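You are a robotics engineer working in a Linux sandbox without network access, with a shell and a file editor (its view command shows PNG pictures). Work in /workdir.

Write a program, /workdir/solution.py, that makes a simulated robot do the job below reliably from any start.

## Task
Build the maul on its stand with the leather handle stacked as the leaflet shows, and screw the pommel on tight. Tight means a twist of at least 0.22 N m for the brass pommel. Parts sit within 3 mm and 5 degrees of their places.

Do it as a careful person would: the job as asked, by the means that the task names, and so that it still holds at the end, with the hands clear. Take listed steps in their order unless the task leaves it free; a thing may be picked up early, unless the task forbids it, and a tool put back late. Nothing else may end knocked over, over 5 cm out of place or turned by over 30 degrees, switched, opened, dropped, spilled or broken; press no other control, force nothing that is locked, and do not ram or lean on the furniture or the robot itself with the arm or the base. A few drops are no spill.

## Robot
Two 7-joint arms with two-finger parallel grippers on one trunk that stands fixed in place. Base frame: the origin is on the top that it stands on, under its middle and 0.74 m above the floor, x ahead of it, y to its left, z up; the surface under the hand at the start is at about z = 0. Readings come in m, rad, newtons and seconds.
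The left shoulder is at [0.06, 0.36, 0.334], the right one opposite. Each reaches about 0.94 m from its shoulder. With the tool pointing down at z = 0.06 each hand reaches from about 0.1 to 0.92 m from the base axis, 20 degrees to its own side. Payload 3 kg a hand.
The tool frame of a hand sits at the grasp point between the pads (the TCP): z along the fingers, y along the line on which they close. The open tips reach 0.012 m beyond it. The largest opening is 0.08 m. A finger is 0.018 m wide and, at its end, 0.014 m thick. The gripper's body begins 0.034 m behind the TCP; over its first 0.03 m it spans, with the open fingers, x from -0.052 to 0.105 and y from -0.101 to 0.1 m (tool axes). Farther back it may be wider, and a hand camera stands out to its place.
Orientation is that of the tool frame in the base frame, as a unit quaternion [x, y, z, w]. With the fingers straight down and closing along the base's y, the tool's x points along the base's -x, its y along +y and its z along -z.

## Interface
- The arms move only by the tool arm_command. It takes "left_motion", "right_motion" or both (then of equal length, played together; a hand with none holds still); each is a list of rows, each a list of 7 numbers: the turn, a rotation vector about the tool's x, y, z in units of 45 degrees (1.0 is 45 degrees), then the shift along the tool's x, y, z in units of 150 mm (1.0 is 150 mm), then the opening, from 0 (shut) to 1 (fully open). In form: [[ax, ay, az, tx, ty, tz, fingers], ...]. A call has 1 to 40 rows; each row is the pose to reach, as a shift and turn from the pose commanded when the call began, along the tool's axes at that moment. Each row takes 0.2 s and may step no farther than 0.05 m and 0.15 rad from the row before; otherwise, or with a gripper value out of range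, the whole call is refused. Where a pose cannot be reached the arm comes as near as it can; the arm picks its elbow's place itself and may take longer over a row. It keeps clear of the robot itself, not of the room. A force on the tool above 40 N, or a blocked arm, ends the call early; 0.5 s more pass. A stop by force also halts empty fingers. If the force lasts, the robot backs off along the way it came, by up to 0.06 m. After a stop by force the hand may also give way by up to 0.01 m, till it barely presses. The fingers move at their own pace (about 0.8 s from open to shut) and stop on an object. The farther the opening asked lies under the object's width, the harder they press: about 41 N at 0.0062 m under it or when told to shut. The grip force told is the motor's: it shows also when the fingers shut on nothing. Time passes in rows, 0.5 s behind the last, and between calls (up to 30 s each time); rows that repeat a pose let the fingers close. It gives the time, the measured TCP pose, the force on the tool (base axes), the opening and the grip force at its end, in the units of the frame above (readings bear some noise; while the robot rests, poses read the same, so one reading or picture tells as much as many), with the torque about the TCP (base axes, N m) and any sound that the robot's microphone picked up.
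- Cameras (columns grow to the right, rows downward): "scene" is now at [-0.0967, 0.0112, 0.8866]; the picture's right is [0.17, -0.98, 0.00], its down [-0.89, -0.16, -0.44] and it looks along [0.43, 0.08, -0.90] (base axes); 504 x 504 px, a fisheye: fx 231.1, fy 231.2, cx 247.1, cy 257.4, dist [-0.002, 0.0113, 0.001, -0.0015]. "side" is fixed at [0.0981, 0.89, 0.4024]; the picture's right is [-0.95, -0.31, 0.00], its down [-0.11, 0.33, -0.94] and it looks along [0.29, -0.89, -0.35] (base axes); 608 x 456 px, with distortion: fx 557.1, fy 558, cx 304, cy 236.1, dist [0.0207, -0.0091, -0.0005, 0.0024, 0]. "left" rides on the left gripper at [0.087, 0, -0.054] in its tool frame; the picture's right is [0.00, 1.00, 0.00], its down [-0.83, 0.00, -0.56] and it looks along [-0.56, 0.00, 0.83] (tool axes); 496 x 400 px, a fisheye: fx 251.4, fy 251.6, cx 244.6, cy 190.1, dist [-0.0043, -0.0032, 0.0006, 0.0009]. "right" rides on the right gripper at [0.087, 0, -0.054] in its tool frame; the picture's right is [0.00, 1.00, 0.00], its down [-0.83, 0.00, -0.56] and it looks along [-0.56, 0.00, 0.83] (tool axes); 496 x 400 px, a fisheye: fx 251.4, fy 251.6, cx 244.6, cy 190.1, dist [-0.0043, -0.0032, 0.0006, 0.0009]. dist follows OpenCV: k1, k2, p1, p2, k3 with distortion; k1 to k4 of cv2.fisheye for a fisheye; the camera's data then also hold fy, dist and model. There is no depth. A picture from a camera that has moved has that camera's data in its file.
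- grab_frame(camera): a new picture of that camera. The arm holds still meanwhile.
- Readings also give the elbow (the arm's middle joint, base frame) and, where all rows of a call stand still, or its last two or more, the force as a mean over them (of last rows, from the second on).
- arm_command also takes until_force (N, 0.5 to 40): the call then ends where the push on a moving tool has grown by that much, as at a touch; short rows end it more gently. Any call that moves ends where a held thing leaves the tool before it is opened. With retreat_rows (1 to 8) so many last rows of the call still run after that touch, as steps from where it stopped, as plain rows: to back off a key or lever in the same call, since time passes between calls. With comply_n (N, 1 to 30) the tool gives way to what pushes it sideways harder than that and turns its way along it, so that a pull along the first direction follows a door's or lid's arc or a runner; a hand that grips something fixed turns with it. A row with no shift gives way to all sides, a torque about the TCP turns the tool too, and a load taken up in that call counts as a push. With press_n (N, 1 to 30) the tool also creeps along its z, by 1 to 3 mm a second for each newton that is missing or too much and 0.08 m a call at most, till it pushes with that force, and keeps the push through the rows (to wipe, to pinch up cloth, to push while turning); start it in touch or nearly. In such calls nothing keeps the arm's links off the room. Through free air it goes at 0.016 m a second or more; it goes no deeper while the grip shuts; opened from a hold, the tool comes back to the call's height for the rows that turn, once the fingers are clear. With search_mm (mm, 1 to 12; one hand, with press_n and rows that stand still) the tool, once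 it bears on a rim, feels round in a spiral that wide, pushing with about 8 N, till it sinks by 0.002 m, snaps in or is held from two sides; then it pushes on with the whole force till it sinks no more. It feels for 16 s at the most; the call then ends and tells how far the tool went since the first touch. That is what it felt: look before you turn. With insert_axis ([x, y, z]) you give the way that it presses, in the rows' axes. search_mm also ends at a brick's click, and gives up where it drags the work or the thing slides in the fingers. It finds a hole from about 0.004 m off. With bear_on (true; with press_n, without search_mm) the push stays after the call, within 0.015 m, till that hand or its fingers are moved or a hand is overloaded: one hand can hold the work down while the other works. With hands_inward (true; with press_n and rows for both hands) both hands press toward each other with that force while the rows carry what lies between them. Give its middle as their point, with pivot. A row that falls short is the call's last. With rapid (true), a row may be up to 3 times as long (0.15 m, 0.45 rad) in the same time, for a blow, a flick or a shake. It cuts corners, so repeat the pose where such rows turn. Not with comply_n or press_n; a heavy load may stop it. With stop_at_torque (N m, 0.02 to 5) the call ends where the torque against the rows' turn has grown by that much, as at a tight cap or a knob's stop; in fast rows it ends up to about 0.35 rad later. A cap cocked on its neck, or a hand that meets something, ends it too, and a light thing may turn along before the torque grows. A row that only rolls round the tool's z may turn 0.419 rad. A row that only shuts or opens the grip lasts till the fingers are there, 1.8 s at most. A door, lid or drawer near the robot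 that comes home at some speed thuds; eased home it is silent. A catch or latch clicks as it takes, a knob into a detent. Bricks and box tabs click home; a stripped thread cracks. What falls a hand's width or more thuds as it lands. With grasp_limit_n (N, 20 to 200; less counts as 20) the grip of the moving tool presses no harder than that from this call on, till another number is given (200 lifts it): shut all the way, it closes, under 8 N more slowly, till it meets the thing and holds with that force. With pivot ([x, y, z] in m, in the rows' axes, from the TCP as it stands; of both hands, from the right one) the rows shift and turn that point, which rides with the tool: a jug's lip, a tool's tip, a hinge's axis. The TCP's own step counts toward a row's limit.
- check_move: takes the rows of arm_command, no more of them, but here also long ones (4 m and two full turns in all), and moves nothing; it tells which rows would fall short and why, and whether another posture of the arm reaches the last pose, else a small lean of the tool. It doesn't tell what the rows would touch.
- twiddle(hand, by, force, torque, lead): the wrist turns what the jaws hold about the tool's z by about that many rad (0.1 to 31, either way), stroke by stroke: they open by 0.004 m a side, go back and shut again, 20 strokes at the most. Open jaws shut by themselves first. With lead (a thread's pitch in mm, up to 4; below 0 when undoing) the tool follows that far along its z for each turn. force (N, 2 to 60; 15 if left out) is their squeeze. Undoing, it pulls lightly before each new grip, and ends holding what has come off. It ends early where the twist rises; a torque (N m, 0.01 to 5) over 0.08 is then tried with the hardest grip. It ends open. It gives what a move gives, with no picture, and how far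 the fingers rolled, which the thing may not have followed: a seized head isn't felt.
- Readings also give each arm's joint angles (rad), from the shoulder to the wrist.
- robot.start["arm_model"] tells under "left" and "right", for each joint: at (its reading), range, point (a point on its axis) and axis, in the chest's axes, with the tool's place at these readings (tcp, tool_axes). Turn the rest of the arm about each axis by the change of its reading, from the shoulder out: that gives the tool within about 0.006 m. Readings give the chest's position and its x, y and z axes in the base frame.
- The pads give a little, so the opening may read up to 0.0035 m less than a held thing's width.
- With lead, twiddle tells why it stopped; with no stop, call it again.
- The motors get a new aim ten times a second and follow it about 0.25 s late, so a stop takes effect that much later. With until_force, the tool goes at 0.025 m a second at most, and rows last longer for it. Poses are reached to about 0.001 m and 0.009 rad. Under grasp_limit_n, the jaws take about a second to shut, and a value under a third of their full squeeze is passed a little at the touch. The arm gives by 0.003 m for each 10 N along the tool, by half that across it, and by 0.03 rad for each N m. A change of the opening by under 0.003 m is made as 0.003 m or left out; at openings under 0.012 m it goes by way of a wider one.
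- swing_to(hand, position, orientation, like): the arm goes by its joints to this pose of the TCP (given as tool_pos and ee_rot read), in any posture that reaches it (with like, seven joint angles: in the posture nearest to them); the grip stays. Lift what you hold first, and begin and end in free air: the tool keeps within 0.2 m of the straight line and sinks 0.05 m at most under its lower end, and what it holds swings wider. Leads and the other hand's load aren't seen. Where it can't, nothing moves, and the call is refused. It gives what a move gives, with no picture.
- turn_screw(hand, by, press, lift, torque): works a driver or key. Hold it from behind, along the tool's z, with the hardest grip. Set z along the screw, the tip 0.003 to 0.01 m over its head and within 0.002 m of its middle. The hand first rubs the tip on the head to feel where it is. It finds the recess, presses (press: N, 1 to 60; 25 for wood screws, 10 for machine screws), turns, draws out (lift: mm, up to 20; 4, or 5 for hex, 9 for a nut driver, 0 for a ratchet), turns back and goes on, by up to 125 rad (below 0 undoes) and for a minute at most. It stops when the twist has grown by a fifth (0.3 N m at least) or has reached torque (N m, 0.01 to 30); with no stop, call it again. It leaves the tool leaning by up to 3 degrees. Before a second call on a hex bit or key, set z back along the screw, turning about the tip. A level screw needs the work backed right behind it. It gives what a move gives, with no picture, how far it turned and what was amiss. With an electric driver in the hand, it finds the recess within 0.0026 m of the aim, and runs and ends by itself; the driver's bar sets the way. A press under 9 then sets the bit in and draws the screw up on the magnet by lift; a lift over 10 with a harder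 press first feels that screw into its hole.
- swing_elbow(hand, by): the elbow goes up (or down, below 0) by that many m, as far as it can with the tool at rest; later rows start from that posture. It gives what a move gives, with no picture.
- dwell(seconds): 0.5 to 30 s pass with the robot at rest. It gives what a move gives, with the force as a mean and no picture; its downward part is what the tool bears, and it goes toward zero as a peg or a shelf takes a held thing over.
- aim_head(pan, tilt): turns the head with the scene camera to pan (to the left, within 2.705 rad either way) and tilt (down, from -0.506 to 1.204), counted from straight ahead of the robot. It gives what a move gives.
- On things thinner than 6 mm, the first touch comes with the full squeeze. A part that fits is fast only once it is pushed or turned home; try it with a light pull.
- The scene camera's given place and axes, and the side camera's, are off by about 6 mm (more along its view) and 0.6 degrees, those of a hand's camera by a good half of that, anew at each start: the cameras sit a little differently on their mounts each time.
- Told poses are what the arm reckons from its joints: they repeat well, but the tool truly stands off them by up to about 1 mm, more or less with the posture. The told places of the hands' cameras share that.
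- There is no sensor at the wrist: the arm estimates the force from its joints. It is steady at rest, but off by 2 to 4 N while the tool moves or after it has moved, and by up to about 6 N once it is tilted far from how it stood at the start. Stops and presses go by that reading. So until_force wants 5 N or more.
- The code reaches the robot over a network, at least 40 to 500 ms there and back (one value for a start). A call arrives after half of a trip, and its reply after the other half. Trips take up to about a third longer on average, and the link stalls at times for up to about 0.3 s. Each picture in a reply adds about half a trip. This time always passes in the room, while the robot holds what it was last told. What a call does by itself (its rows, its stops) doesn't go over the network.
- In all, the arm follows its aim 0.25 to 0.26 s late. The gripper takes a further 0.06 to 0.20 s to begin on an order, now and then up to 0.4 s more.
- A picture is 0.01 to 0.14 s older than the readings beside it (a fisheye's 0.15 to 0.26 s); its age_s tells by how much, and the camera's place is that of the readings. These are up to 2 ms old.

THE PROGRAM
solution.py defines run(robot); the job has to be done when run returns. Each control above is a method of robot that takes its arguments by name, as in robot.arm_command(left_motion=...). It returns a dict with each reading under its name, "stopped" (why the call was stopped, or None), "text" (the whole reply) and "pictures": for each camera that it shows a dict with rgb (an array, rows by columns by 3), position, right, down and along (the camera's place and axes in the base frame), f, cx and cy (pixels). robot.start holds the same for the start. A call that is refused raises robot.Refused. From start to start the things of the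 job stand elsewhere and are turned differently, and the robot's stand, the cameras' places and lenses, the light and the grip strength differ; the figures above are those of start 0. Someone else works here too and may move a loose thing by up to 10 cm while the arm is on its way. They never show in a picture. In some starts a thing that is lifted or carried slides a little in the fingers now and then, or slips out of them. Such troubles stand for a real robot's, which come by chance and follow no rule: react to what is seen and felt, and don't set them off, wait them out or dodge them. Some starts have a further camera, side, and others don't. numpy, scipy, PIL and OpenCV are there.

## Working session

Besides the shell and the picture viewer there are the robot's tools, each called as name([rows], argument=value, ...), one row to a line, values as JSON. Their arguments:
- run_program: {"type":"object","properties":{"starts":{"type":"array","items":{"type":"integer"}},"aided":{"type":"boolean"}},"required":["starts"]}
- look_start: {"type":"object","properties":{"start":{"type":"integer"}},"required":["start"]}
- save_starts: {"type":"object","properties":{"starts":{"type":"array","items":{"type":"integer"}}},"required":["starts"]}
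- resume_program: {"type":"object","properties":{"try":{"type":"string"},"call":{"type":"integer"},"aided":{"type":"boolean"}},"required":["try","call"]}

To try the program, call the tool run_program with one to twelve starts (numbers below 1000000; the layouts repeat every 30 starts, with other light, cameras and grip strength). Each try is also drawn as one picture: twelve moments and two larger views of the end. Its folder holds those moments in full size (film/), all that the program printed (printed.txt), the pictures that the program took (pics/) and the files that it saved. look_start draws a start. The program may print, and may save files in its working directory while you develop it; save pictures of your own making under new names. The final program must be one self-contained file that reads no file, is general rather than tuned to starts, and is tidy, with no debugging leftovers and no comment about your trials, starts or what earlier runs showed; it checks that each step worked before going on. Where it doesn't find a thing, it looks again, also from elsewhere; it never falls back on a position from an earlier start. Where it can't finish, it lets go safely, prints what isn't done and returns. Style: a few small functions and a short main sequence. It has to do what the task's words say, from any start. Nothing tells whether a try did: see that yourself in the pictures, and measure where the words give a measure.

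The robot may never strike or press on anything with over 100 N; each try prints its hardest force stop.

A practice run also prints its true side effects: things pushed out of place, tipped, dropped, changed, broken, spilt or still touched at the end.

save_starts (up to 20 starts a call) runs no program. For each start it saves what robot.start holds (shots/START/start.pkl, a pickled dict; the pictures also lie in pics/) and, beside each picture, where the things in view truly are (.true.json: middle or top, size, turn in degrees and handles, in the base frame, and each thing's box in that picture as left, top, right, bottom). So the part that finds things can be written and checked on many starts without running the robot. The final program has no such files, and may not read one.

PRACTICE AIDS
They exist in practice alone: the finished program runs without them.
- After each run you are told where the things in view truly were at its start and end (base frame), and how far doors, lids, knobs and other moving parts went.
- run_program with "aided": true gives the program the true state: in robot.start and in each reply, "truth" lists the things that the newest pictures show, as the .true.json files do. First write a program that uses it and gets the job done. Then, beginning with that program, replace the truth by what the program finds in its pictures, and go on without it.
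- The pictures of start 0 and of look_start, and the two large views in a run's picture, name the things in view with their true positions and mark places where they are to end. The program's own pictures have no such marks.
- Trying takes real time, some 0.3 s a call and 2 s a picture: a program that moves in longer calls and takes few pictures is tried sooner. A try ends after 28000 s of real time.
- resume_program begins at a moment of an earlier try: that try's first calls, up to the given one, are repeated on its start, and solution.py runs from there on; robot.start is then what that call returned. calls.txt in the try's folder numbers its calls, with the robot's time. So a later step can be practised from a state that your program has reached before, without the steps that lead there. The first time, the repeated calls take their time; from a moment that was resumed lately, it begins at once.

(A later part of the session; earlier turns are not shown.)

run_program(starts=[400,401,402,403,405,407,409,410,411,412,415,419])

```text
start 400: the program ran to its end; ended at 663 s after 431 calls; force stops 0; side effects: none; picture: runs/047_start400/film.png
truly, at the start (base frame, m): maul stand middle [0.344, 0.087, 0.013], turned -94.0 degrees; maul rod middle [0.579, 0.435, 0.014], turned -100.0 degrees; maul head middle [0.392, 0.353, 0.044], turned -17.0 degrees; brass bolster middle [0.387, 0.252, 0.015], turned 116.0 degrees; black leather disc middle [0.154, -0.138, 0.006], turned 93.0 degrees; turquoise leather spacer middle [0.26, 0.41, 0.02], turned -90.0 degrees; tan leather disc middle [0.319, -0.134, 0.015], turned 74.0 degrees; natural leather disc middle [0.26, 0.27, 0.015], turned -90.0 degrees; red leather spacer middle [0.26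, -0.13, 0.02], turned -90.0 degrees; tan leather disc middle [0.336, 0.505, 0.015], turned -46.0 degrees; red leather spacer middle [0.33, -0.34, 0.02], turned -90.0 degrees; natural leather disc middle [0.396, -0.173, 0.015], turned -101.0 degrees; tan leather disc middle [0.155, -0.258, 0.006], turned 153.0 degrees; turquoise leather spacer middle [0.33, -0.27, 0.02], turned -90.0 degrees; black leather disc middle [0.209, 0.48, 0.011], turned 42.0 degrees; steel washer middle [0.26, -0.2, 0.019], turned -90.0 degrees
truly, at the end (base frame, m): maul stand middle [0.344, 0.087, 0.013], turned -94.0 degrees; maul rod middle [0.345, 0.087, 0.122], turned 88.0 degrees; maul head middle [0.345, 0.088, 0.062], turned -65.0 degrees; brass bolster middle [0.344, 0.088, 0.102], turned 113.0 degrees; black leather disc middle [0.344, 0.088, 0.206], turned 30.0 degrees; turquoise leather spacer middle [0.345, 0.088, 0.122], turned -108.0 degrees; tan leather disc middle [0.344, 0.088, 0.131], turned 55.0 degrees; natural leather disc middle [0.344, 0.088, 0.143], turned -96.0 degrees; red leather spacer middle [0.344, 0.088, 0.151], turned -137.0 degrees; tan leather disc middle [0.344, 0.088, 0.189], turned -79.0 degrees; red leather spacer middle [0.344, 0.088, 0.168], turned -78.0 degrees; natural leather disc middle [0.344, 0.088, 0.177], turned -104.0 degrees; tan leather disc middle [0.344, 0.088, 0.16], turned 90.0 degrees; turquoise leather spacer middle [0.344, 0.088, 0.197], turned -123.0 degrees; black leather disc middle [0.344, 0.087, 0.114], turned 27.0 degrees; steel washer middle [0.344, 0.088, 0.213], turned -120.0 degrees
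The maul is built and its pommel is tight.

start 401: the program ran to its end; ended at 724 s after 478 calls; force stops 0; side effects: none; picture: runs/047_start401/film.png
truly, at the start (base frame, m): maul stand middle [0.307, 0.03, 0.013], turned 48.0 degrees; maul rod middle [0.43, 0.441, 0.113], turned -21.0 degrees; maul head middle [0.414, 0.354, 0.044], turned 38.0 degrees; brass bolster middle [0.401, 0.25, 0.015], turned 6.0 degrees; black leather disc middle [0.281, -0.34, 0.015], turned -39.0 degrees; turquoise leather spacer middle [0.26, 0.41, 0.02], turned -90.0 degrees; tan leather disc middle [0.338, -0.134, 0.015], turned -75.0 degrees; natural leather disc middle [0.342, 0.444, 0.015], turned 95.0 degrees; red leather spacer middle [0.262, -0.143, 0.02], turned -90.0 degrees; tan leather disc middle [0.356, 0.506, 0.015], turned 53.0 degrees; red leather spacer middle [0.333, -0.353, 0.02], turned -90.0 degrees; natural leather disc middle [0.402, -0.179, 0.015], turned 146.0 degrees; tan leather disc middle [0.132, -0.108, 0.006], turned 9.0 degrees; turquoise leather spacer middle [0.332, -0.283, 0.02], turned -90.0 degrees; black leather disc middle [0.204, 0.439, 0.01], turned 4.0 degrees; steel washer middle [0.262, -0.213, 0.019], turned -90.0 degrees
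truly, at the end (base frame, m): maul stand middle [0.307, 0.03, 0.013], turned 48.0 degrees; maul rod middle [0.307, 0.03, 0.122], turned -9.0 degrees; maul head middle [0.307, 0.03, 0.062], turned -1.0 degrees; brass bolster middle [0.307, 0.03, 0.102], turned -18.0 degrees; black leather disc middle [0.307, 0.029, 0.114], turned -33.0 degrees; turquoise leather spacer middle [0.307, 0.03, 0.122], turned -123.0 degrees; tan leather disc middle [0.307, 0.029, 0.131], turned -73.0 degrees; natural leather disc middle [0.307, 0.029, 0.143], turned 7.0 degrees; red leather spacer middle [0.308, 0.029, 0.151], turned -117.0 degrees; tan leather disc middle [0.307, 0.029, 0.16], turned 11.0 degrees; red leather spacer middle [0.307, 0.029, 0.168], turned -42.0 degrees; natural leather disc middle [0.307, 0.029, 0.177], turned 140.0 degrees; tan leather disc middle [0.307, 0.029, 0.189], turned -43.0 degrees; turquoise leather spacer middle [0.307, 0.029, 0.197], turned -103.0 degrees; black leather disc middle [0.308, 0.029, 0.206], turned 5.0 degrees; steel washer middle [0.308, 0.029, 0.213], turned -86.0 degrees
the turquoise spacer slipped out of the fingers; trying again
the pommel slipped out of the fingers; trying again
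The maul is built and its pommel is tight.

start 402: the program ran to its end; ended at 755 s after 408 calls; force stops 0; side effects: none; picture: runs/047_start402/film.png
truly, at the start (base frame, m): maul stand middle [0.3, 0.023, 0.013], turned -70.0 degrees; maul rod middle [0.352, 0.351, 0.113], turned -106.0 degrees; maul head middle [0.277, 0.504, 0.044], turned -67.0 degrees; brass bolster middle [0.389, 0.268, 0.015], turned -87.0 degrees; black leather disc middle [0.112, -0.229, 0.006], turned -122.0 degrees; turquoise leather spacer middle [0.257, 0.42, 0.02], turned -93.0 degrees; tan leather disc middle [0.422, -0.314, 0.015], turned -39.0 degrees; natural leather disc middle [0.249, 0.28, 0.015], turned -93.0 degrees; red leather spacer middle [0.26, -0.13, 0.02], turned -90.0 degrees; tan leather disc middle [0.416, 0.508, 0.015], turned -77.0 degrees; red leather spacer middle [0.33, -0.34, 0.02], turned -90.0 degrees; natural leather disc middle [0.384, -0.144, 0.015], turned -162.0 degrees; tan leather disc middle [0.181, -0.264, 0.006], turned -157.0 degrees; turquoise leather spacer middle [0.33, -0.27, 0.02], turned -90.0 degrees; black leather disc middle [0.433, 0.369, 0.015], turned 94.0 degrees; steel washer middle [0.26, -0.2, 0.019], turned -90.0 degrees
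truly, at the end (base frame, m): maul stand middle [0.301, 0.023, 0.013], turned -70.0 degrees; maul rod middle [0.3, 0.023, 0.122], turned -126.0 degrees; maul head middle [0.3, 0.023, 0.062], turned -74.0 degrees; brass bolster middle [0.3, 0.023, 0.102], turned -104.0 degrees; black leather disc middle [0.3, 0.022, 0.114], turned 160.0 degrees; turquoise leather spacer middle [0.301, 0.022, 0.122], turned -120.0 degrees; tan leather disc middle [0.301, 0.022, 0.131], turned 29.0 degrees; natural leather disc middle [0.301, 0.023, 0.177], turned -84.0 degrees; red leather spacer middle [0.301, 0.023, 0.168], turned -96.0 degrees; tan leather disc middle [0.301, 0.023, 0.189], turned -84.0 degrees; red leather spacer middle [0.301, 0.023, 0.151], turned -66.0 degrees; natural leather disc middle [0.301, 0.023, 0.143], turned -123.0 degrees; tan leather disc middle [0.301, 0.023, 0.16], turned 150.0 degrees; turquoise leather spacer middle [0.301, 0.023, 0.197], turned -37.0 degrees; black leather disc middle [0.301, 0.023, 0.206], turned 39.0 degrees; steel washer middle [0.301, 0.023, 0.213], turned -77.0 degrees
The maul is built and its pommel is tight.

start 403: the program ran to its end; ended at 688 s after 411 calls; force stops 0; side effects: none; picture: runs/047_start403/film.png
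truly, at the start (base frame, m): maul stand middle [0.37, 0.023, 0.013], turned 6.0 degrees; maul rod middle [0.318, 0.49, 0.113], turned -5.0 degrees; maul head middle [0.394, 0.266, 0.044], turned -114.0 degrees; brass bolster middle [0.424, 0.363, 0.015], turned -8.0 degrees; black leather disc middle [0.26, -0.355, 0.015], turned 166.0 degrees; turquoise leather spacer middle [0.258, 0.417, 0.02], turned -93.0 degrees; tan leather disc middle [0.415, -0.174, 0.015], turned -82.0 degrees; natural leather disc middle [0.252, 0.277, 0.015], turned -93.0 degrees; red leather spacer middle [0.26, -0.13, 0.02], turned -90.0 degrees; tan leather disc middle [0.425, 0.462, 0.015], turned -70.0 degrees; red leather spacer middle [0.33, -0.34, 0.02], turned -90.0 degrees; natural leather disc middle [0.397, -0.101, 0.015], turned -58.0 degrees; tan leather disc middle [0.152, -0.231, 0.006], turned 120.0 degrees; turquoise leather spacer middle [0.33, -0.27, 0.02], turned -90.0 degrees; black leather disc middle [0.358, 0.371, 0.015], turned -157.0 degrees; steel washer middle [0.26, -0.2, 0.019], turned -90.0 degrees
truly, at the end (base frame, m): maul stand middle [0.37, 0.023, 0.013], turned 6.0 degrees; maul rod middle [0.37, 0.023, 0.122], turned -50.0 degrees; maul head middle [0.37, 0.023, 0.062], turned -163.0 degrees; brass bolster middle [0.37, 0.023, 0.102], turned -13.0 degrees; black leather disc middle [0.369, 0.024, 0.206], turned 145.0 degrees; turquoise leather spacer middle [0.369, 0.024, 0.122], turned -80.0 degrees; tan leather disc middle [0.369, 0.023, 0.16], turned -20.0 degrees; natural leather disc middle [0.369, 0.024, 0.177], turned -80.0 degrees; red leather spacer middle [0.369, 0.024, 0.168], turned -80.0 degrees; tan leather disc middle [0.369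, 0.024, 0.131], turned -86.0 degrees; red leather spacer middle [0.37, 0.023, 0.151], turned -50.0 degrees; natural leather disc middle [0.369, 0.023, 0.143], turned -37.0 degrees; tan leather disc middle [0.369, 0.023, 0.189], turned 27.0 degrees; turquoise leather spacer middle [0.369, 0.024, 0.197], turned -50.0 degrees; black leather disc middle [0.369, 0.023, 0.114], turned 166.0 degrees; steel washer middle [0.369, 0.024, 0.213], turned -111.0 degrees
The maul is built and its pommel is tight.

start 405: the program ran to its end; ended at 772 s after 479 calls; force stops 0; side effects: none; picture: runs/047_start405/film.png
truly, at the start (base frame, m): maul stand middle [0.342, -0.069, 0.013], turned 19.0 degrees; maul rod middle [0.316, 0.383, 0.113], turned 155.0 degrees; maul head middle [0.419, 0.387, 0.044], turned 176.0 degrees; brass bolster middle [0.399, 0.175, 0.015], turned 100.0 degrees; black leather disc middle [0.244, -0.411, 0.015], turned 6.0 degrees; turquoise leather spacer middle [0.256, 0.326, 0.02], turned -90.0 degrees; tan leather disc middle [0.388, -0.476, 0.015], turned -171.0 degrees; natural leather disc middle [0.454, 0.246, 0.006], turned 161.0 degrees; red leather spacer middle [0.26, -0.23, 0.02], turned -90.0 degrees; tan leather disc middle [0.247, 0.428, 0.015], turned 30.0 degrees; red leather spacer middle [0.33, -0.44, 0.02], turned -90.0 degrees; natural leather disc middle [0.461, -0.349, 0.006], turned 147.0 degrees; tan leather disc middle [0.123, -0.214, 0.006], turned 141.0 degrees; turquoise leather spacer middle [0.33, -0.37, 0.02], turned -90.0 degrees; black leather disc middle [0.379, 0.247, 0.015], turned -163.0 degrees; steel washer middle [0.26, -0.3, 0.019], turned -90.0 degrees
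truly, at the end (base frame, m): maul stand middle [0.342, -0.069, 0.013], turned 19.0 degrees; maul rod middle [0.342, -0.069, 0.122], turned 142.0 degrees; maul head middle [0.342, -0.069, 0.062], turned -177.0 degrees; brass bolster middle [0.342, -0.069, 0.102], turned 136.0 degrees; black leather disc middle [0.342, -0.069, 0.114], turned 82.0 degrees; turquoise leather spacer middle [0.342, -0.069, 0.122], turned -51.0 degrees; tan leather disc middle [0.342, -0.069, 0.16], turned -142.0 degrees; natural leather disc middle [0.342, -0.069, 0.143], turned 160.0 degrees; red leather spacer middle [0.342, -0.069, 0.151], turned -107.0 degrees; tan leather disc middle [0.342, -0.069, 0.131], turned 25.0 degrees; red leather spacer middle [0.342, -0.069, 0.168], turned -47.0 degrees; natural leather disc middle [0.342, -0.069, 0.177], turned 161.0 degrees; tan leather disc middle [0.342, -0.069, 0.189], turned 64.0 degrees; turquoise leather spacer middle [0.342, -0.069, 0.197], turned 156.0 degrees; black leather disc middle [0.342, -0.069, 0.206], turned 166.0 degrees; steel washer middle [0.342, -0.069, 0.213], turned -61.0 degrees
the turquoise spacer slipped out of the fingers; trying again
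the right hand fell short; trying again
The maul is built and its pommel is tight.

start 407: the program ran to its end; ended at 700 s after 453 calls; force stops 0; side effects: none; picture: runs/047_start407/film.png
truly, at the start (base frame, m): maul stand middle [0.277, 0.024, 0.013], turned -30.0 degrees; maul rod middle [0.273, 0.673, 0.002], turned 91.0 degrees; maul head middle [0.388, 0.39, 0.044], turned -177.0 degrees; brass bolster middle [0.339, 0.255, 0.015], turned 23.0 degrees; black leather disc middle [0.1, -0.135, 0.006], turned 44.0 degrees; turquoise leather spacer middle [0.212, 0.424, 0.02], turned -91.0 degrees; tan leather disc middle [0.388, -0.31, 0.015], turned 71.0 degrees; natural leather disc middle [0.21, 0.284, 0.015], turned -91.0 degrees; red leather spacer middle [0.21, -0.13, 0.02], turned -90.0 degrees; tan leather disc middle [0.26, 0.438, 0.015], turned -11.0 degrees; red leather spacer middle [0.28, -0.34, 0.02], turned -90.0 degrees; natural leather disc middle [0.359, -0.102, 0.015], turned 121.0 degrees; tan leather disc middle [0.207, -0.312, 0.015], turned 98.0 degrees; turquoise leather spacer middle [0.28, -0.27, 0.02], turned -90.0 degrees; black leather disc middle [0.347, 0.503, 0.015], turned -159.0 degrees; steel washer middle [0.21, -0.2, 0.019], turned -90.0 degrees
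truly, at the end (base frame, m): maul stand middle [0.277, 0.024, 0.013], turned -30.0 degrees; maul rod middle [0.277, 0.024, 0.122], turned -27.0 degrees; maul head middle [0.277, 0.024, 0.062], turned 141.0 degrees; brass bolster middle [0.276, 0.023, 0.102], turned -34.0 degrees; black leather disc middle [0.277, 0.024, 0.114], turned 36.0 degrees; turquoise leather spacer middle [0.276, 0.023, 0.122], turned -70.0 degrees; tan leather disc middle [0.276, 0.024, 0.189], turned 147.0 degrees; natural leather disc middle [0.276, 0.024, 0.177], turned -42.0 degrees; red leather spacer middle [0.276, 0.024, 0.151], turned -115.0 degrees; tan leather disc middle [0.276, 0.023, 0.16], turned -81.0 degrees; red leather spacer middle [0.276, 0.024, 0.168], turned -56.0 degrees; natural leather disc middle [0.276, 0.024, 0.143], turned -175.0 degrees; tan leather disc middle [0.276, 0.024, 0.131], turned 41.0 degrees; turquoise leather spacer middle [0.276, 0.024, 0.197], turned -72.0 degrees; black leather disc middle [0.276, 0.024, 0.206], turned 118.0 degrees; steel washer middle [0.276, 0.024, 0.213], turned -117.0 degrees
The maul is built and its pommel is tight.

start 409: the program ran to its end; ended at 710 s after 417 calls; force stops 0; side effects: none; picture: runs/047_start409/film.png
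truly, at the start (base frame, m): maul stand middle [0.358, -0.196, 0.013], turned 153.0 degrees; maul rod middle [0.364, 0.333, 0.113], turned 89.0 degrees; maul head middle [0.358, 0.159, 0.044], turned -90.0 degrees; brass bolster middle [0.444, 0.211, 0.011], turned 106.0 degrees; black leather disc middle [0.235, -0.461, 0.015], turned -180.0 degrees; turquoise leather spacer middle [0.252, 0.224, 0.02], turned -90.0 degrees; tan leather disc middle [0.4, -0.538, 0.015], turned 58.0 degrees; natural leather disc middle [0.207, 0.322, 0.013], turned 125.0 degrees; red leather spacer middle [0.26, -0.33, 0.02], turned -90.0 degrees; tan leather disc middle [0.365, 0.06, 0.015], turned -119.0 degrees; red leather spacer middle [0.33, -0.54, 0.02], turned -90.0 degrees; natural leather disc middle [0.402, -0.339, 0.015], turned -92.0 degrees; tan leather disc middle [0.235, -0.555, 0.015], turned -40.0 degrees; turquoise leather spacer middle [0.33, -0.47, 0.02], turned -90.0 degrees; black leather disc middle [0.422, 0.274, 0.015], turned -86.0 degrees; steel washer middle [0.26, -0.4, 0.019], turned -90.0 degrees
truly, at the end (base frame, m): maul stand middle [0.358, -0.196, 0.013], turned 153.0 degrees; maul rod middle [0.358, -0.196, 0.122], turned -26.0 degrees; maul head middle [0.357, -0.196, 0.062], turned 138.0 degrees; brass bolster middle [0.357, -0.197, 0.102], turned -5.0 degrees; black leather disc middle [0.357, -0.197, 0.114], turned -116.0 degrees; turquoise leather spacer middle [0.357, -0.196, 0.122], turned -27.0 degrees; tan leather disc middle [0.357, -0.197, 0.131], turned 53.0 degrees; natural leather disc middle [0.358, -0.196, 0.177], turned -154.0 degrees; red leather spacer middle [0.358, -0.196, 0.151], turned -26.0 degrees; tan leather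 disc middle [0.358, -0.197, 0.189], turned 124.0 degrees; red leather spacer middle [0.358, -0.196, 0.168], turned -56.0 degrees; natural leather disc middle [0.357, -0.196, 0.143], turned -71.0 degrees; tan leather disc middle [0.358, -0.197, 0.16], turned -49.0 degrees; turquoise leather spacer middle [0.358, -0.197, 0.197], turned -87.0 degrees; black leather disc middle [0.358, -0.196, 0.206], turned 143.0 degrees; steel washer middle [0.358, -0.196, 0.213], turned -56.0 degrees
The maul is built and its pommel is tight.

start 410: the program ran to its end; ended at 645 s after 407 calls; force stops 0; side effects: none; picture: runs/047_start410/film.png
truly, at the start (base frame, m): maul stand middle [0.306, 0.077, 0.013], turned -79.0 degrees; maul rod middle [0.357, 0.382, 0.113], turned 165.0 degrees; maul head middle [0.377, 0.527, 0.044], turned 1.0 degrees; brass bolster middle [0.443, 0.388, 0.012], turned -128.0 degrees; black leather disc middle [0.167, -0.152, 0.006], turned 84.0 degrees; turquoise leather spacer middle [0.256, 0.446, 0.02], turned -93.0 degrees; tan leather disc middle [0.274, -0.37, 0.015], turned -120.0 degrees; natural leather disc middle [0.443, 0.479, 0.013], turned -179.0 degrees; red leather spacer middle [0.26, -0.13, 0.02], turned -90.0 degrees; tan leather disc middle [0.409, 0.289, 0.015], turned 159.0 degrees; red leather spacer middle [0.33, -0.34, 0.02], turned -90.0 degrees; natural leather disc middle [0.382, -0.308, 0.015], turned -78.0 degrees; tan leather disc middle [0.113, -0.234, 0.006], turned 65.0 degrees; turquoise leather spacer middle [0.33, -0.27, 0.02], turned -90.0 degrees; black leather disc middle [0.265, 0.504, 0.015], turned 141.0 degrees; steel washer middle [0.26, -0.2, 0.019], turned -90.0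 degrees
truly, at the end (base frame, m): maul stand middle [0.306, 0.077, 0.013], turned -79.0 degrees; maul rod middle [0.306, 0.077, 0.122], turned 104.0 degrees; maul head middle [0.307, 0.077, 0.062], turned -62.0 degrees; brass bolster middle [0.306, 0.077, 0.102], turned -162.0 degrees; black leather disc middle [0.306, 0.077, 0.206], turned 23.0 degrees; turquoise leather spacer middle [0.307, 0.077, 0.122], turned -167.0 degrees; tan leather disc middle [0.306, 0.077, 0.16], turned -105.0 degrees; natural leather disc middle [0.307, 0.077, 0.143], turned 135.0 degrees; red leather spacer middle [0.306, 0.077, 0.151], turned -135.0 degrees; tan leather disc middle [0.306, 0.078, 0.131], turned 142.0 degrees; red leather spacer middle [0.306, 0.077, 0.168], turned -61.0 degrees; natural leather disc middle [0.307, 0.077, 0.177], turned -48.0 degrees; tan leather disc middle [0.306, 0.077, 0.189], turned -25.0 degrees; turquoise leather spacer middle [0.306, 0.077, 0.197], turned -61.0 degrees; black leather disc middle [0.307, 0.077, 0.114], turned 49.0 degrees; steel washer middle [0.306, 0.077, 0.213], turned -90.0 degrees
The maul is built and its pommel is tight.

start 411: the program ran to its end; ended at 696 s after 407 calls; force stops 0; side effects: none; picture: runs/047_start411/film.png
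truly, at the start (base frame, m): maul stand middle [0.346, 0.037, 0.013], turned -143.0 degrees; maul rod middle [0.419, 0.48, 0.113], turned 55.0 degrees; maul head middle [0.353, 0.351, 0.044], turned -94.0 degrees; brass bolster middle [0.375, 0.273, 0.015], turned -50.0 degrees; black leather disc middle [0.211, -0.344, 0.012], turned 164.0 degrees; turquoise leather spacer middle [0.253, 0.423, 0.02], turned -94.0 degrees; tan leather disc middle [0.392, -0.392, 0.011], turned 53.0 degrees; natural leather disc middle [0.208, 0.5, 0.011], turned -174.0 degrees; red leather spacer middle [0.26, -0.13, 0.02], turned -90.0 degrees; tan leather disc middle [0.337, 0.472, 0.015], turned 58.0 degrees; red leather spacer middle [0.33, -0.34, 0.02], turned -90.0 degrees; natural leather disc middle [0.411, -0.105, 0.015], turned 25.0 degrees; tan leather disc middle [0.127, -0.116, 0.006], turned 93.0 degrees; turquoise leather spacer middle [0.33, -0.27, 0.02], turned -90.0 degrees; black leather disc middle [0.248, 0.353, 0.015], turned -94.0 degrees; steel washer middle [0.26, -0.2, 0.019], turned -90.0 degrees
truly, at the end (base frame, m): maul stand middle [0.346, 0.037, 0.013], turned -144.0 degrees; maul rod middle [0.346, 0.037, 0.122], turned -21.0 degrees; maul head middle [0.346, 0.037, 0.062], turned -130.0 degrees; brass bolster middle [0.345, 0.037, 0.102], turned -83.0 degrees; black leather disc middle [0.346, 0.037, 0.206], turned 98.0 degrees; turquoise leather spacer middle [0.346, 0.036, 0.122], turned -118.0 degrees; tan leather disc middle [0.346, 0.037, 0.189], turned 18.0 degrees; natural leather disc middle [0.346, 0.037, 0.143], turned -170.0 degrees; red leather spacer middle [0.346, 0.037, 0.151], turned -140.0 degrees; tan leather disc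 middle [0.346, 0.037, 0.131], turned -5.0 degrees; red leather spacer middle [0.346, 0.037, 0.168], turned -83.0 degrees; natural leather disc middle [0.346, 0.037, 0.177], turned 63.0 degrees; tan leather disc middle [0.346, 0.037, 0.16], turned 57.0 degrees; turquoise leather spacer middle [0.345, 0.037, 0.197], turned -112.0 degrees; black leather disc middle [0.346, 0.036, 0.114], turned -54.0 degrees; steel washer middle [0.346, 0.037, 0.213], turned -82.0 degrees
The maul is built and its pommel is tight.

start 412: the program ran to its end; ended at 708 s after 453 calls; force stops 0; side effects: none; picture: runs/047_start412/film.png
truly, at the start (base frame, m): maul stand middle [0.336, 0.099, 0.013], turned 91.0 degrees; maul rod middle [0.385, 0.484, 0.113], turned 137.0 degrees; maul head middle [0.435, 0.364, 0.044], turned -123.0 degrees; brass bolster middle [0.4, 0.283, 0.015], turned -14.0 degrees; black leather disc middle [0.133, -0.235, 0.006], turned 132.0 degrees; turquoise leather spacer middle [0.257, 0.423, 0.02], turned -88.0 degrees; tan leather disc middle [0.411, -0.154, 0.015], turned -174.0 degrees; natural leather disc middle [0.261, 0.283, 0.015], turned -88.0 degrees; red leather spacer middle [0.26, -0.13, 0.02], turned -90.0 degrees; tan leather disc middle [0.36, 0.372, 0.015], turned 20.0 degrees; red leather spacer middle [0.33, -0.34, 0.02], turned -90.0 degrees; natural leather disc middle [0.35, -0.093, 0.015], turned -173.0 degrees; tan leather disc middle [0.278, -0.291, 0.015], turned 80.0 degrees; turquoise leather spacer middle [0.33, -0.27, 0.02], turned -90.0 degrees; black leather disc middle [0.259, 0.353, 0.015], turned -88.0 degrees; steel washer middle [0.26, -0.2, 0.019], turned -90.0 degrees
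truly, at the end (base frame, m): maul stand middle [0.336, 0.099, 0.013], turned 91.0 degrees; maul rod middle [0.337, 0.099, 0.122], turned 152.0 degrees; maul head middle [0.336, 0.099, 0.062], turned -150.0 degrees; brass bolster middle [0.337, 0.099, 0.102], turned -25.0 degrees; black leather disc middle [0.337, 0.099, 0.206], turned 44.0 degrees; turquoise leather spacer middle [0.337, 0.099, 0.122], turned -85.0 degrees; tan leather disc middle [0.337, 0.099, 0.131], turned -96.0 degrees; natural leather disc middle [0.337, 0.099, 0.177], turned -118.0 degrees; red leather spacer middle [0.337, 0.099, 0.151], turned -132.0 degrees; tan leather disc middle [0.337, 0.099, 0.189], turned -23.0 degrees; red leather spacer middle [0.337, 0.099, 0.168], turned -73.0 degrees; natural leather disc middle [0.337, 0.099, 0.143], turned 173.0 degrees; tan leather disc middle [0.337, 0.099, 0.16], turned 98.0 degrees; turquoise leather spacer middle [0.337, 0.099, 0.197], turned -117.0 degrees; black leather disc middle [0.336, 0.099, 0.114], turned 163.0 degrees; steel washer middle [0.337, 0.099, 0.213], turned -133.0 degrees
the rod slipped out of the fingers; trying again
The maul is built and its pommel is tight.

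start 415: the program ran to its end; ended at 637 s after 411 calls; force stops 0; side effects: none; picture: runs/047_start415/film.png
truly, at the start (base frame, m): maul stand middle [0.363, 0.022, 0.013], turned 14.0 degrees; maul rod middle [0.357, 0.311, 0.113], turned 153.0 degrees; maul head middle [0.386, 0.519, 0.041], turned -2.0 degrees; brass bolster middle [0.442, 0.38, 0.014], turned -73.0 degrees; black leather disc middle [0.177, -0.119, 0.006], turned 62.0 degrees; turquoise leather spacer middle [0.258, 0.394, 0.02], turned -90.0 degrees; tan leather disc middle [0.383, -0.185, 0.015], turned -25.0 degrees; natural leather disc middle [0.258, 0.254, 0.015], turned -90.0 degrees; red leather spacer middle [0.26, -0.13, 0.02], turned -90.0 degrees; tan leather disc middle [0.283, 0.498, 0.015], turned -4.0 degrees; red leather spacer middle [0.33, -0.34, 0.02], turned -90.0 degrees; natural leather disc middle [0.438, -0.185, 0.015], turned 84.0 degrees; tan leather disc middle [0.098, -0.228, 0.006], turned 73.0 degrees; turquoise leather spacer middle [0.33, -0.27, 0.02], turned -90.0 degrees; black leather disc middle [0.212, 0.515, 0.011], turned 172.0 degrees; steel washer middle [0.26, -0.2, 0.019], turned -90.0 degrees
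truly, at the end (base frame, m): maul stand middle [0.363, 0.022, 0.013], turned 13.0 degrees; maul rod middle [0.363, 0.022, 0.122], turned 136.0 degrees; maul head middle [0.363, 0.023, 0.062], turned -47.0 degrees; brass bolster middle [0.362, 0.023, 0.102], turned -132.0 degrees; black leather disc middle [0.362, 0.023, 0.206], turned 2.0 degrees; turquoise leather spacer middle [0.363, 0.023, 0.122], turned -93.0 degrees; tan leather disc middle [0.362, 0.022, 0.16], turned 34.0 degrees; natural leather disc middle [0.362, 0.023, 0.177], turned -60.0 degrees; red leather spacer middle [0.362, 0.023, 0.151], turned -120.0 degrees; tan leather disc middle [0.363, 0.023, 0.131], turned -60.0 degrees; red leather spacer middle [0.362, 0.022, 0.168], turned -76.0 degrees; natural leather disc middle [0.362, 0.022, 0.143], turned 99.0 degrees; tan leather disc middle [0.362, 0.022, 0.189], turned -3.0 degrees; turquoise leather spacer middle [0.362, 0.023, 0.197], turned -118.0 degrees; black leather disc middle [0.362, 0.023, 0.114], turned 35.0 degrees; steel washer middle [0.362, 0.023, 0.213], turned -135.0 degrees
The maul is built and its pommel is tight.

start 419: the program ran to its end; ended at 834 s after 446 calls; force stops 0; side effects: none; picture: runs/047_start419/film.png
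truly, at the start (base frame, m): maul stand middle [0.335, 0.014, 0.013], turned -64.0 degrees; maul rod middle [0.346, 0.516, 0.113], turned 14.0 degrees; maul head middle [0.363, 0.352, 0.044], turned -91.0 degrees; brass bolster middle [0.443, 0.394, 0.013], turned -103.0 degrees; black leather disc middle [0.097, -0.143, 0.006], turned -80.0 degrees; turquoise leather spacer middle [0.259, 0.418, 0.02], turned -91.0 degrees; tan leather disc middle [0.432, -0.305, 0.015], turned 105.0 degrees; natural leather disc middle [0.417, 0.263, 0.015], turned 138.0 degrees; red leather spacer middle [0.26, -0.13, 0.02], turned -90.0 degrees; tan leather disc middle [0.428, 0.325, 0.015], turned -118.0 degrees; red leather spacer middle [0.33, -0.34, 0.02], turned -90.0 degrees; natural leather disc middle [0.383, -0.121, 0.015], turned 122.0 degrees; tan leather disc middle [0.146, -0.209, 0.006], turned 180.0 degrees; turquoise leather spacer middle [0.33, -0.27, 0.02], turned -90.0 degrees; black leather disc middle [0.445, 0.496, 0.013], turned 84.0 degrees; steel washer middle [0.26, -0.2, 0.019], turned -90.0 degrees
truly, at the end (base frame, m): maul stand middle [0.335, 0.014, 0.013], turned -65.0 degrees; maul rod middle [0.335, 0.014, 0.122], turned -62.0 degrees; maul head middle [0.335, 0.014, 0.062], turned -137.0 degrees; brass bolster middle [0.335, 0.014, 0.102], turned -15.0 degrees; black leather disc middle [0.335, 0.013, 0.206], turned -128.0 degrees; turquoise leather spacer middle [0.334, 0.014, 0.122], turned -104.0 degrees; tan leather disc middle [0.334, 0.014, 0.131], turned 134.0 degrees; natural leather disc middle [0.334, 0.014, 0.143], turned 92.0 degrees; red leather spacer middle [0.334, 0.014, 0.151], turned -106.0 degrees; tan leather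 disc middle [0.334, 0.014, 0.16], turned -121.0 degrees; red leather spacer middle [0.334, 0.014, 0.168], turned -61.0 degrees; natural leather disc middle [0.334, 0.014, 0.177], turned 165.0 degrees; tan leather disc middle [0.334, 0.014, 0.189], turned 118.0 degrees; turquoise leather spacer middle [0.334, 0.014, 0.197], turned -92.0 degrees; black leather disc middle [0.334, 0.014, 0.114], turned 72.0 degrees; steel washer middle [0.335, 0.013, 0.213], turned -95.0 degrees
the rod slipped out of the fingers; trying again
The maul is built and its pommel is tight.
```

```bash
cd /workdir; cat q19.py; python q19.py 047; ls -t v/*.png *.png | head -3
```

```text
import sys,glob,cv2,numpy as np
ims=[]
for f in sorted(glob.glob(f'/workdir/runs/{sys.argv[1]}_*/film.png')):
    i=cv2.imread(f)[600:,640:]; b,g,r=np.moveaxis(i.astype(int),-1,0)
    m=(r>230)&(b>230)&(g<40); ys,xs=np.nonzero(m)
    if len(xs)==0: c=(320,200)
    else: c=(np.median(xs),np.median(ys))
    k=2.2; im=cv2.warpAffine(i,np.array([[k,0,150-k*c[0]],[0,k,150-k*c[1]]]),(300,300),flags=cv2.INTER_CUBIC)
    cv2.putText(im,f.split('/')[-2],(3,13),0,0.45,(255,255,255),1); ims.append(im)
while len(ims)%4: ims.append(ims[0]*0)
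cv2.imwrite('/workdir/v/m.png',np.vstack([np.hstack(ims[i:i+4]) for i in range(0,len(ims),4)]))
v/m.png
v350.png
v/m2.png
```

View /workdir/v/m.png

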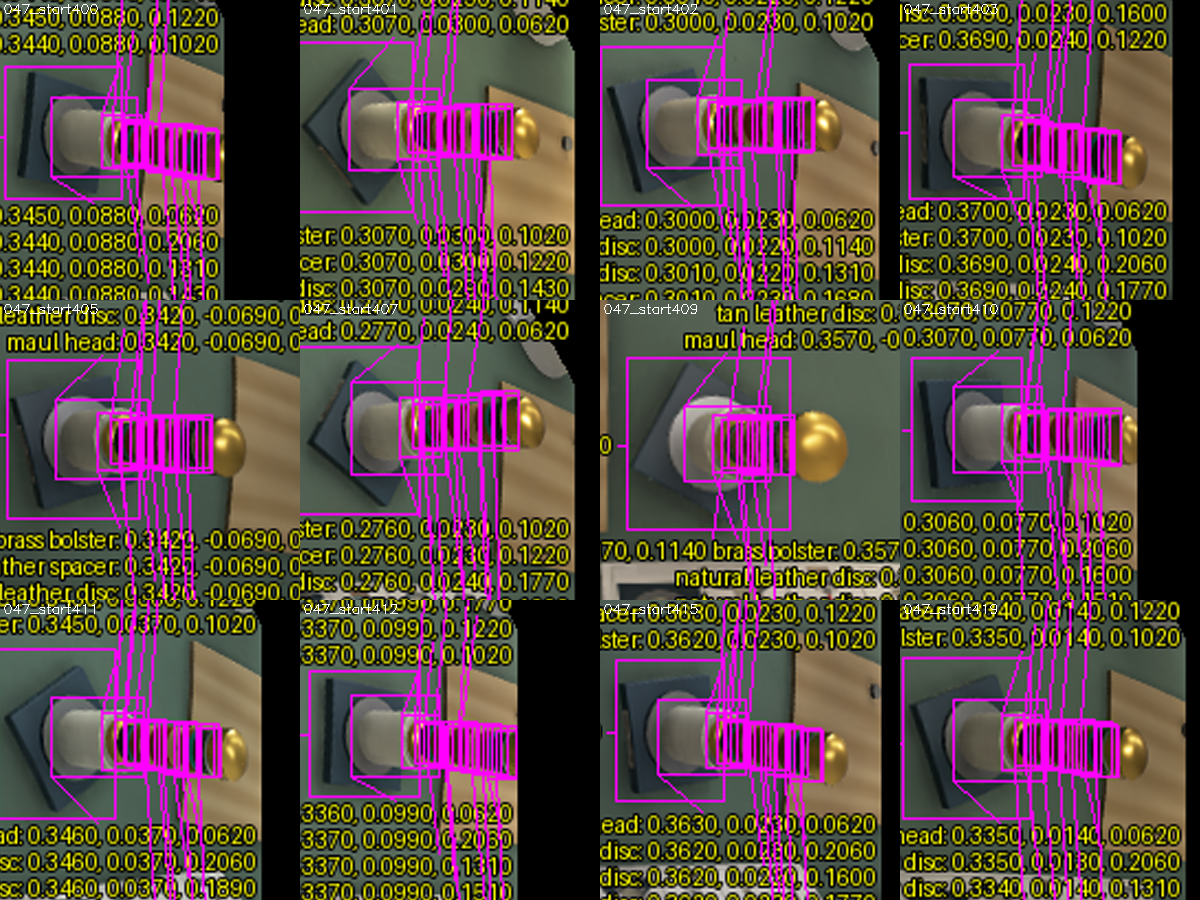

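```bash
cd /workdir && for d in runs/047_*; do echo -n "$d: "; tail -42 $d/calls.txt | awk '{if(p)printf "%s%.1f ", substr($4,1,1), $2-p; p=$2} END{print ""}'; done
```

```text
runs/047_start400: a1.2 a1.1 g0.1 s1.9 s2.7 d1.0 a1.3 g0.0 a1.2 g0.1 a2.2 a1.4 a1.2 a2.7 a1.0 a2.8 a1.6 a2.8 a0.9 a2.8 a1.7 a3.5 a1.0 a2.8 a1.6 a2.8 a1.0 a2.7 a1.5 a2.4 a1.0 a2.1 a1.5 a1.1 a0.9 a1.0 a1.5 a1.6 a0.9 a1.4 s1.8 
runs/047_start401: a2.2 a1.0 a1.1 g0.1 s1.3 d1.1 a0.9 g0.1 a1.2 g0.0 a2.3 a2.2 a1.1 a3.0 a1.1 a2.8 a1.2 a3.1 a1.0 a2.7 a1.0 a2.8 a0.9 a2.8 a1.5 a2.7 a1.0 a2.7 a1.5 a1.9 a0.9 a1.8 a1.5 a1.0 a0.9 a0.8 a0.9 a1.1 a1.0 a1.3 s4.2 
runs/047_start402: a2.5 a1.2 a1.4 g0.3 s1.8 d1.4 a1.2 g0.4 a1.5 g0.3 a2.6 a2.5 a1.8 a3.1 a1.3 a3.0 a1.4 a3.1 a1.2 a3.1 a1.7 a3.1 a1.2 a3.0 a1.8 a3.0 a1.3 a3.0 a1.5 a2.2 a1.2 a2.0 a1.6 a1.2 a1.3 a1.0 a2.2 a1.3 a1.2 a1.6 s4.6 
runs/047_start403: a2.2 a1.1 a1.3 g0.2 s1.3 d1.2 a1.1 g0.1 a1.4 g0.2 a2.4 a2.7 a1.8 a2.4 a1.1 a1.6 a1.6 a3.1 a1.0 a2.9 a1.8 a4.9 a1.0 a2.9 a1.8 a2.9 a1.1 a2.9 a1.7 a4.2 a1.1 a2.8 a1.6 a1.2 a1.0 a1.3 a1.8 a1.1 a1.1 a1.4 s4.7 
runs/047_start405: a2.3 a1.0 a1.2 g0.1 s1.3 d1.1 a1.0 g0.1 a1.1 g0.1 a2.3 a2.2 a1.5 a2.8 a1.0 a2.8 a1.7 a2.8 a0.9 a2.8 a1.5 a3.6 a1.0 a2.8 a1.7 a3.2 a1.0 a2.8 a1.7 a2.2 a1.0 a2.0 a1.9 a0.9 a1.1 a0.8 a1.2 a1.0 a1.0 a1.4 s4.4 
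runs/047_start407: a2.5 a1.1 a1.2 g0.1 s1.3 d1.0 a0.8 g0.0 a1.3 g0.0 a2.3 a2.0 a1.7 a3.3 a1.3 a2.8 a1.5 a2.7 a1.0 a2.8 a1.6 a2.8 a1.0 a2.7 a1.7 a2.8 a0.9 a2.8 a1.7 a2.1 a0.9 a2.0 a1.7 a0.9 a1.0 a0.8 a1.4 a1.0 a1.1 a1.4 s4.5 
runs/047_start409: a2.3 a1.1 a1.3 g0.3 s1.5 d1.2 a1.1 g0.2 a1.4 g0.2 a2.5 a2.3 a1.3 a2.9 a1.1 a2.7 a1.6 a2.7 a1.2 a2.7 a1.8 a2.7 a1.1 a2.8 a1.8 a2.7 a1.1 a2.7 a1.6 a2.9 a1.1 a2.5 a1.6 a1.3 a1.2 a1.3 a1.9 a2.6 a1.1 a1.5 s2.2 
runs/047_start410: a2.3 a1.0 a1.2 g0.0 s1.4 d1.0 a1.0 g0.1 a1.1 g0.0 a2.3 a2.4 a1.7 a3.0 a1.0 a2.9 a1.5 a4.7 a1.0 a3.0 a1.0 a2.9 a1.0 a3.0 a1.7 a3.0 a0.9 a3.0 a1.5 a2.0 a1.2 a1.8 a1.5 a1.1 a1.0 a1.1 a1.5 a1.0 a1.0 a1.4 s4.4 
runs/047_start411: a2.2 a1.3 a1.3 g0.2 s1.6 d1.2 a1.1 g0.2 a1.5 g0.2 a2.5 a2.3 a1.6 a2.9 a1.1 a2.9 a1.8 a3.0 a1.1 a2.9 a1.6 a3.1 a1.3 a2.9 a1.3 a3.8 a1.1 a2.9 a1.6 a2.0 a1.1 a1.9 a1.6 a1.2 a1.1 a0.9 a1.8 a1.1 a1.1 a1.6 s4.6 
runs/047_start412: a2.2 a1.2 a1.3 g0.0 s2.6 d1.0 a1.0 g0.0 a1.0 g0.1 a2.2 a2.4 a1.5 a3.1 a1.0 a2.7 a1.5 a2.9 a0.9 a2.8 a1.7 a2.7 a1.0 a2.7 a1.5 a2.8 a0.9 a2.8 a1.2 a3.2 a0.9 a2.6 a1.5 a1.1 a0.9 a1.0 a1.5 a1.6 a0.9 a1.4 s3.4 
runs/047_start415: a2.1 a1.0 a1.1 g0.1 s1.0 d1.0 a1.0 g0.0 a1.0 g0.1 a2.2 a2.3 a1.5 a2.9 a1.0 a2.9 a1.0 a4.5 a1.0 a2.7 a1.5 a3.5 a1.0 a2.7 a1.7 a2.9 a1.0 a2.7 a1.2 a1.8 a1.0 a1.7 a2.4 a1.0 a1.7 a0.9 a1.5 a0.9 a0.9 a1.4 s4.5 
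runs/047_start419: a2.7 a1.4 a1.4 g0.4 s1.7 d1.3 a1.1 g0.3 a1.6 g0.3 a2.6 a2.4 a1.7 a3.9 a1.1 a3.1 a1.9 a3.0 a1.2 a3.2 a1.8 a3.0 a1.2 a3.0 a1.7 a3.1 a1.2 a3.0 a1.9 a2.3 a1.2 a2.0 a1.7 a1.2 a1.5 a1.0 a1.8 a1.2 a1.2 a1.7 s4.7 
```

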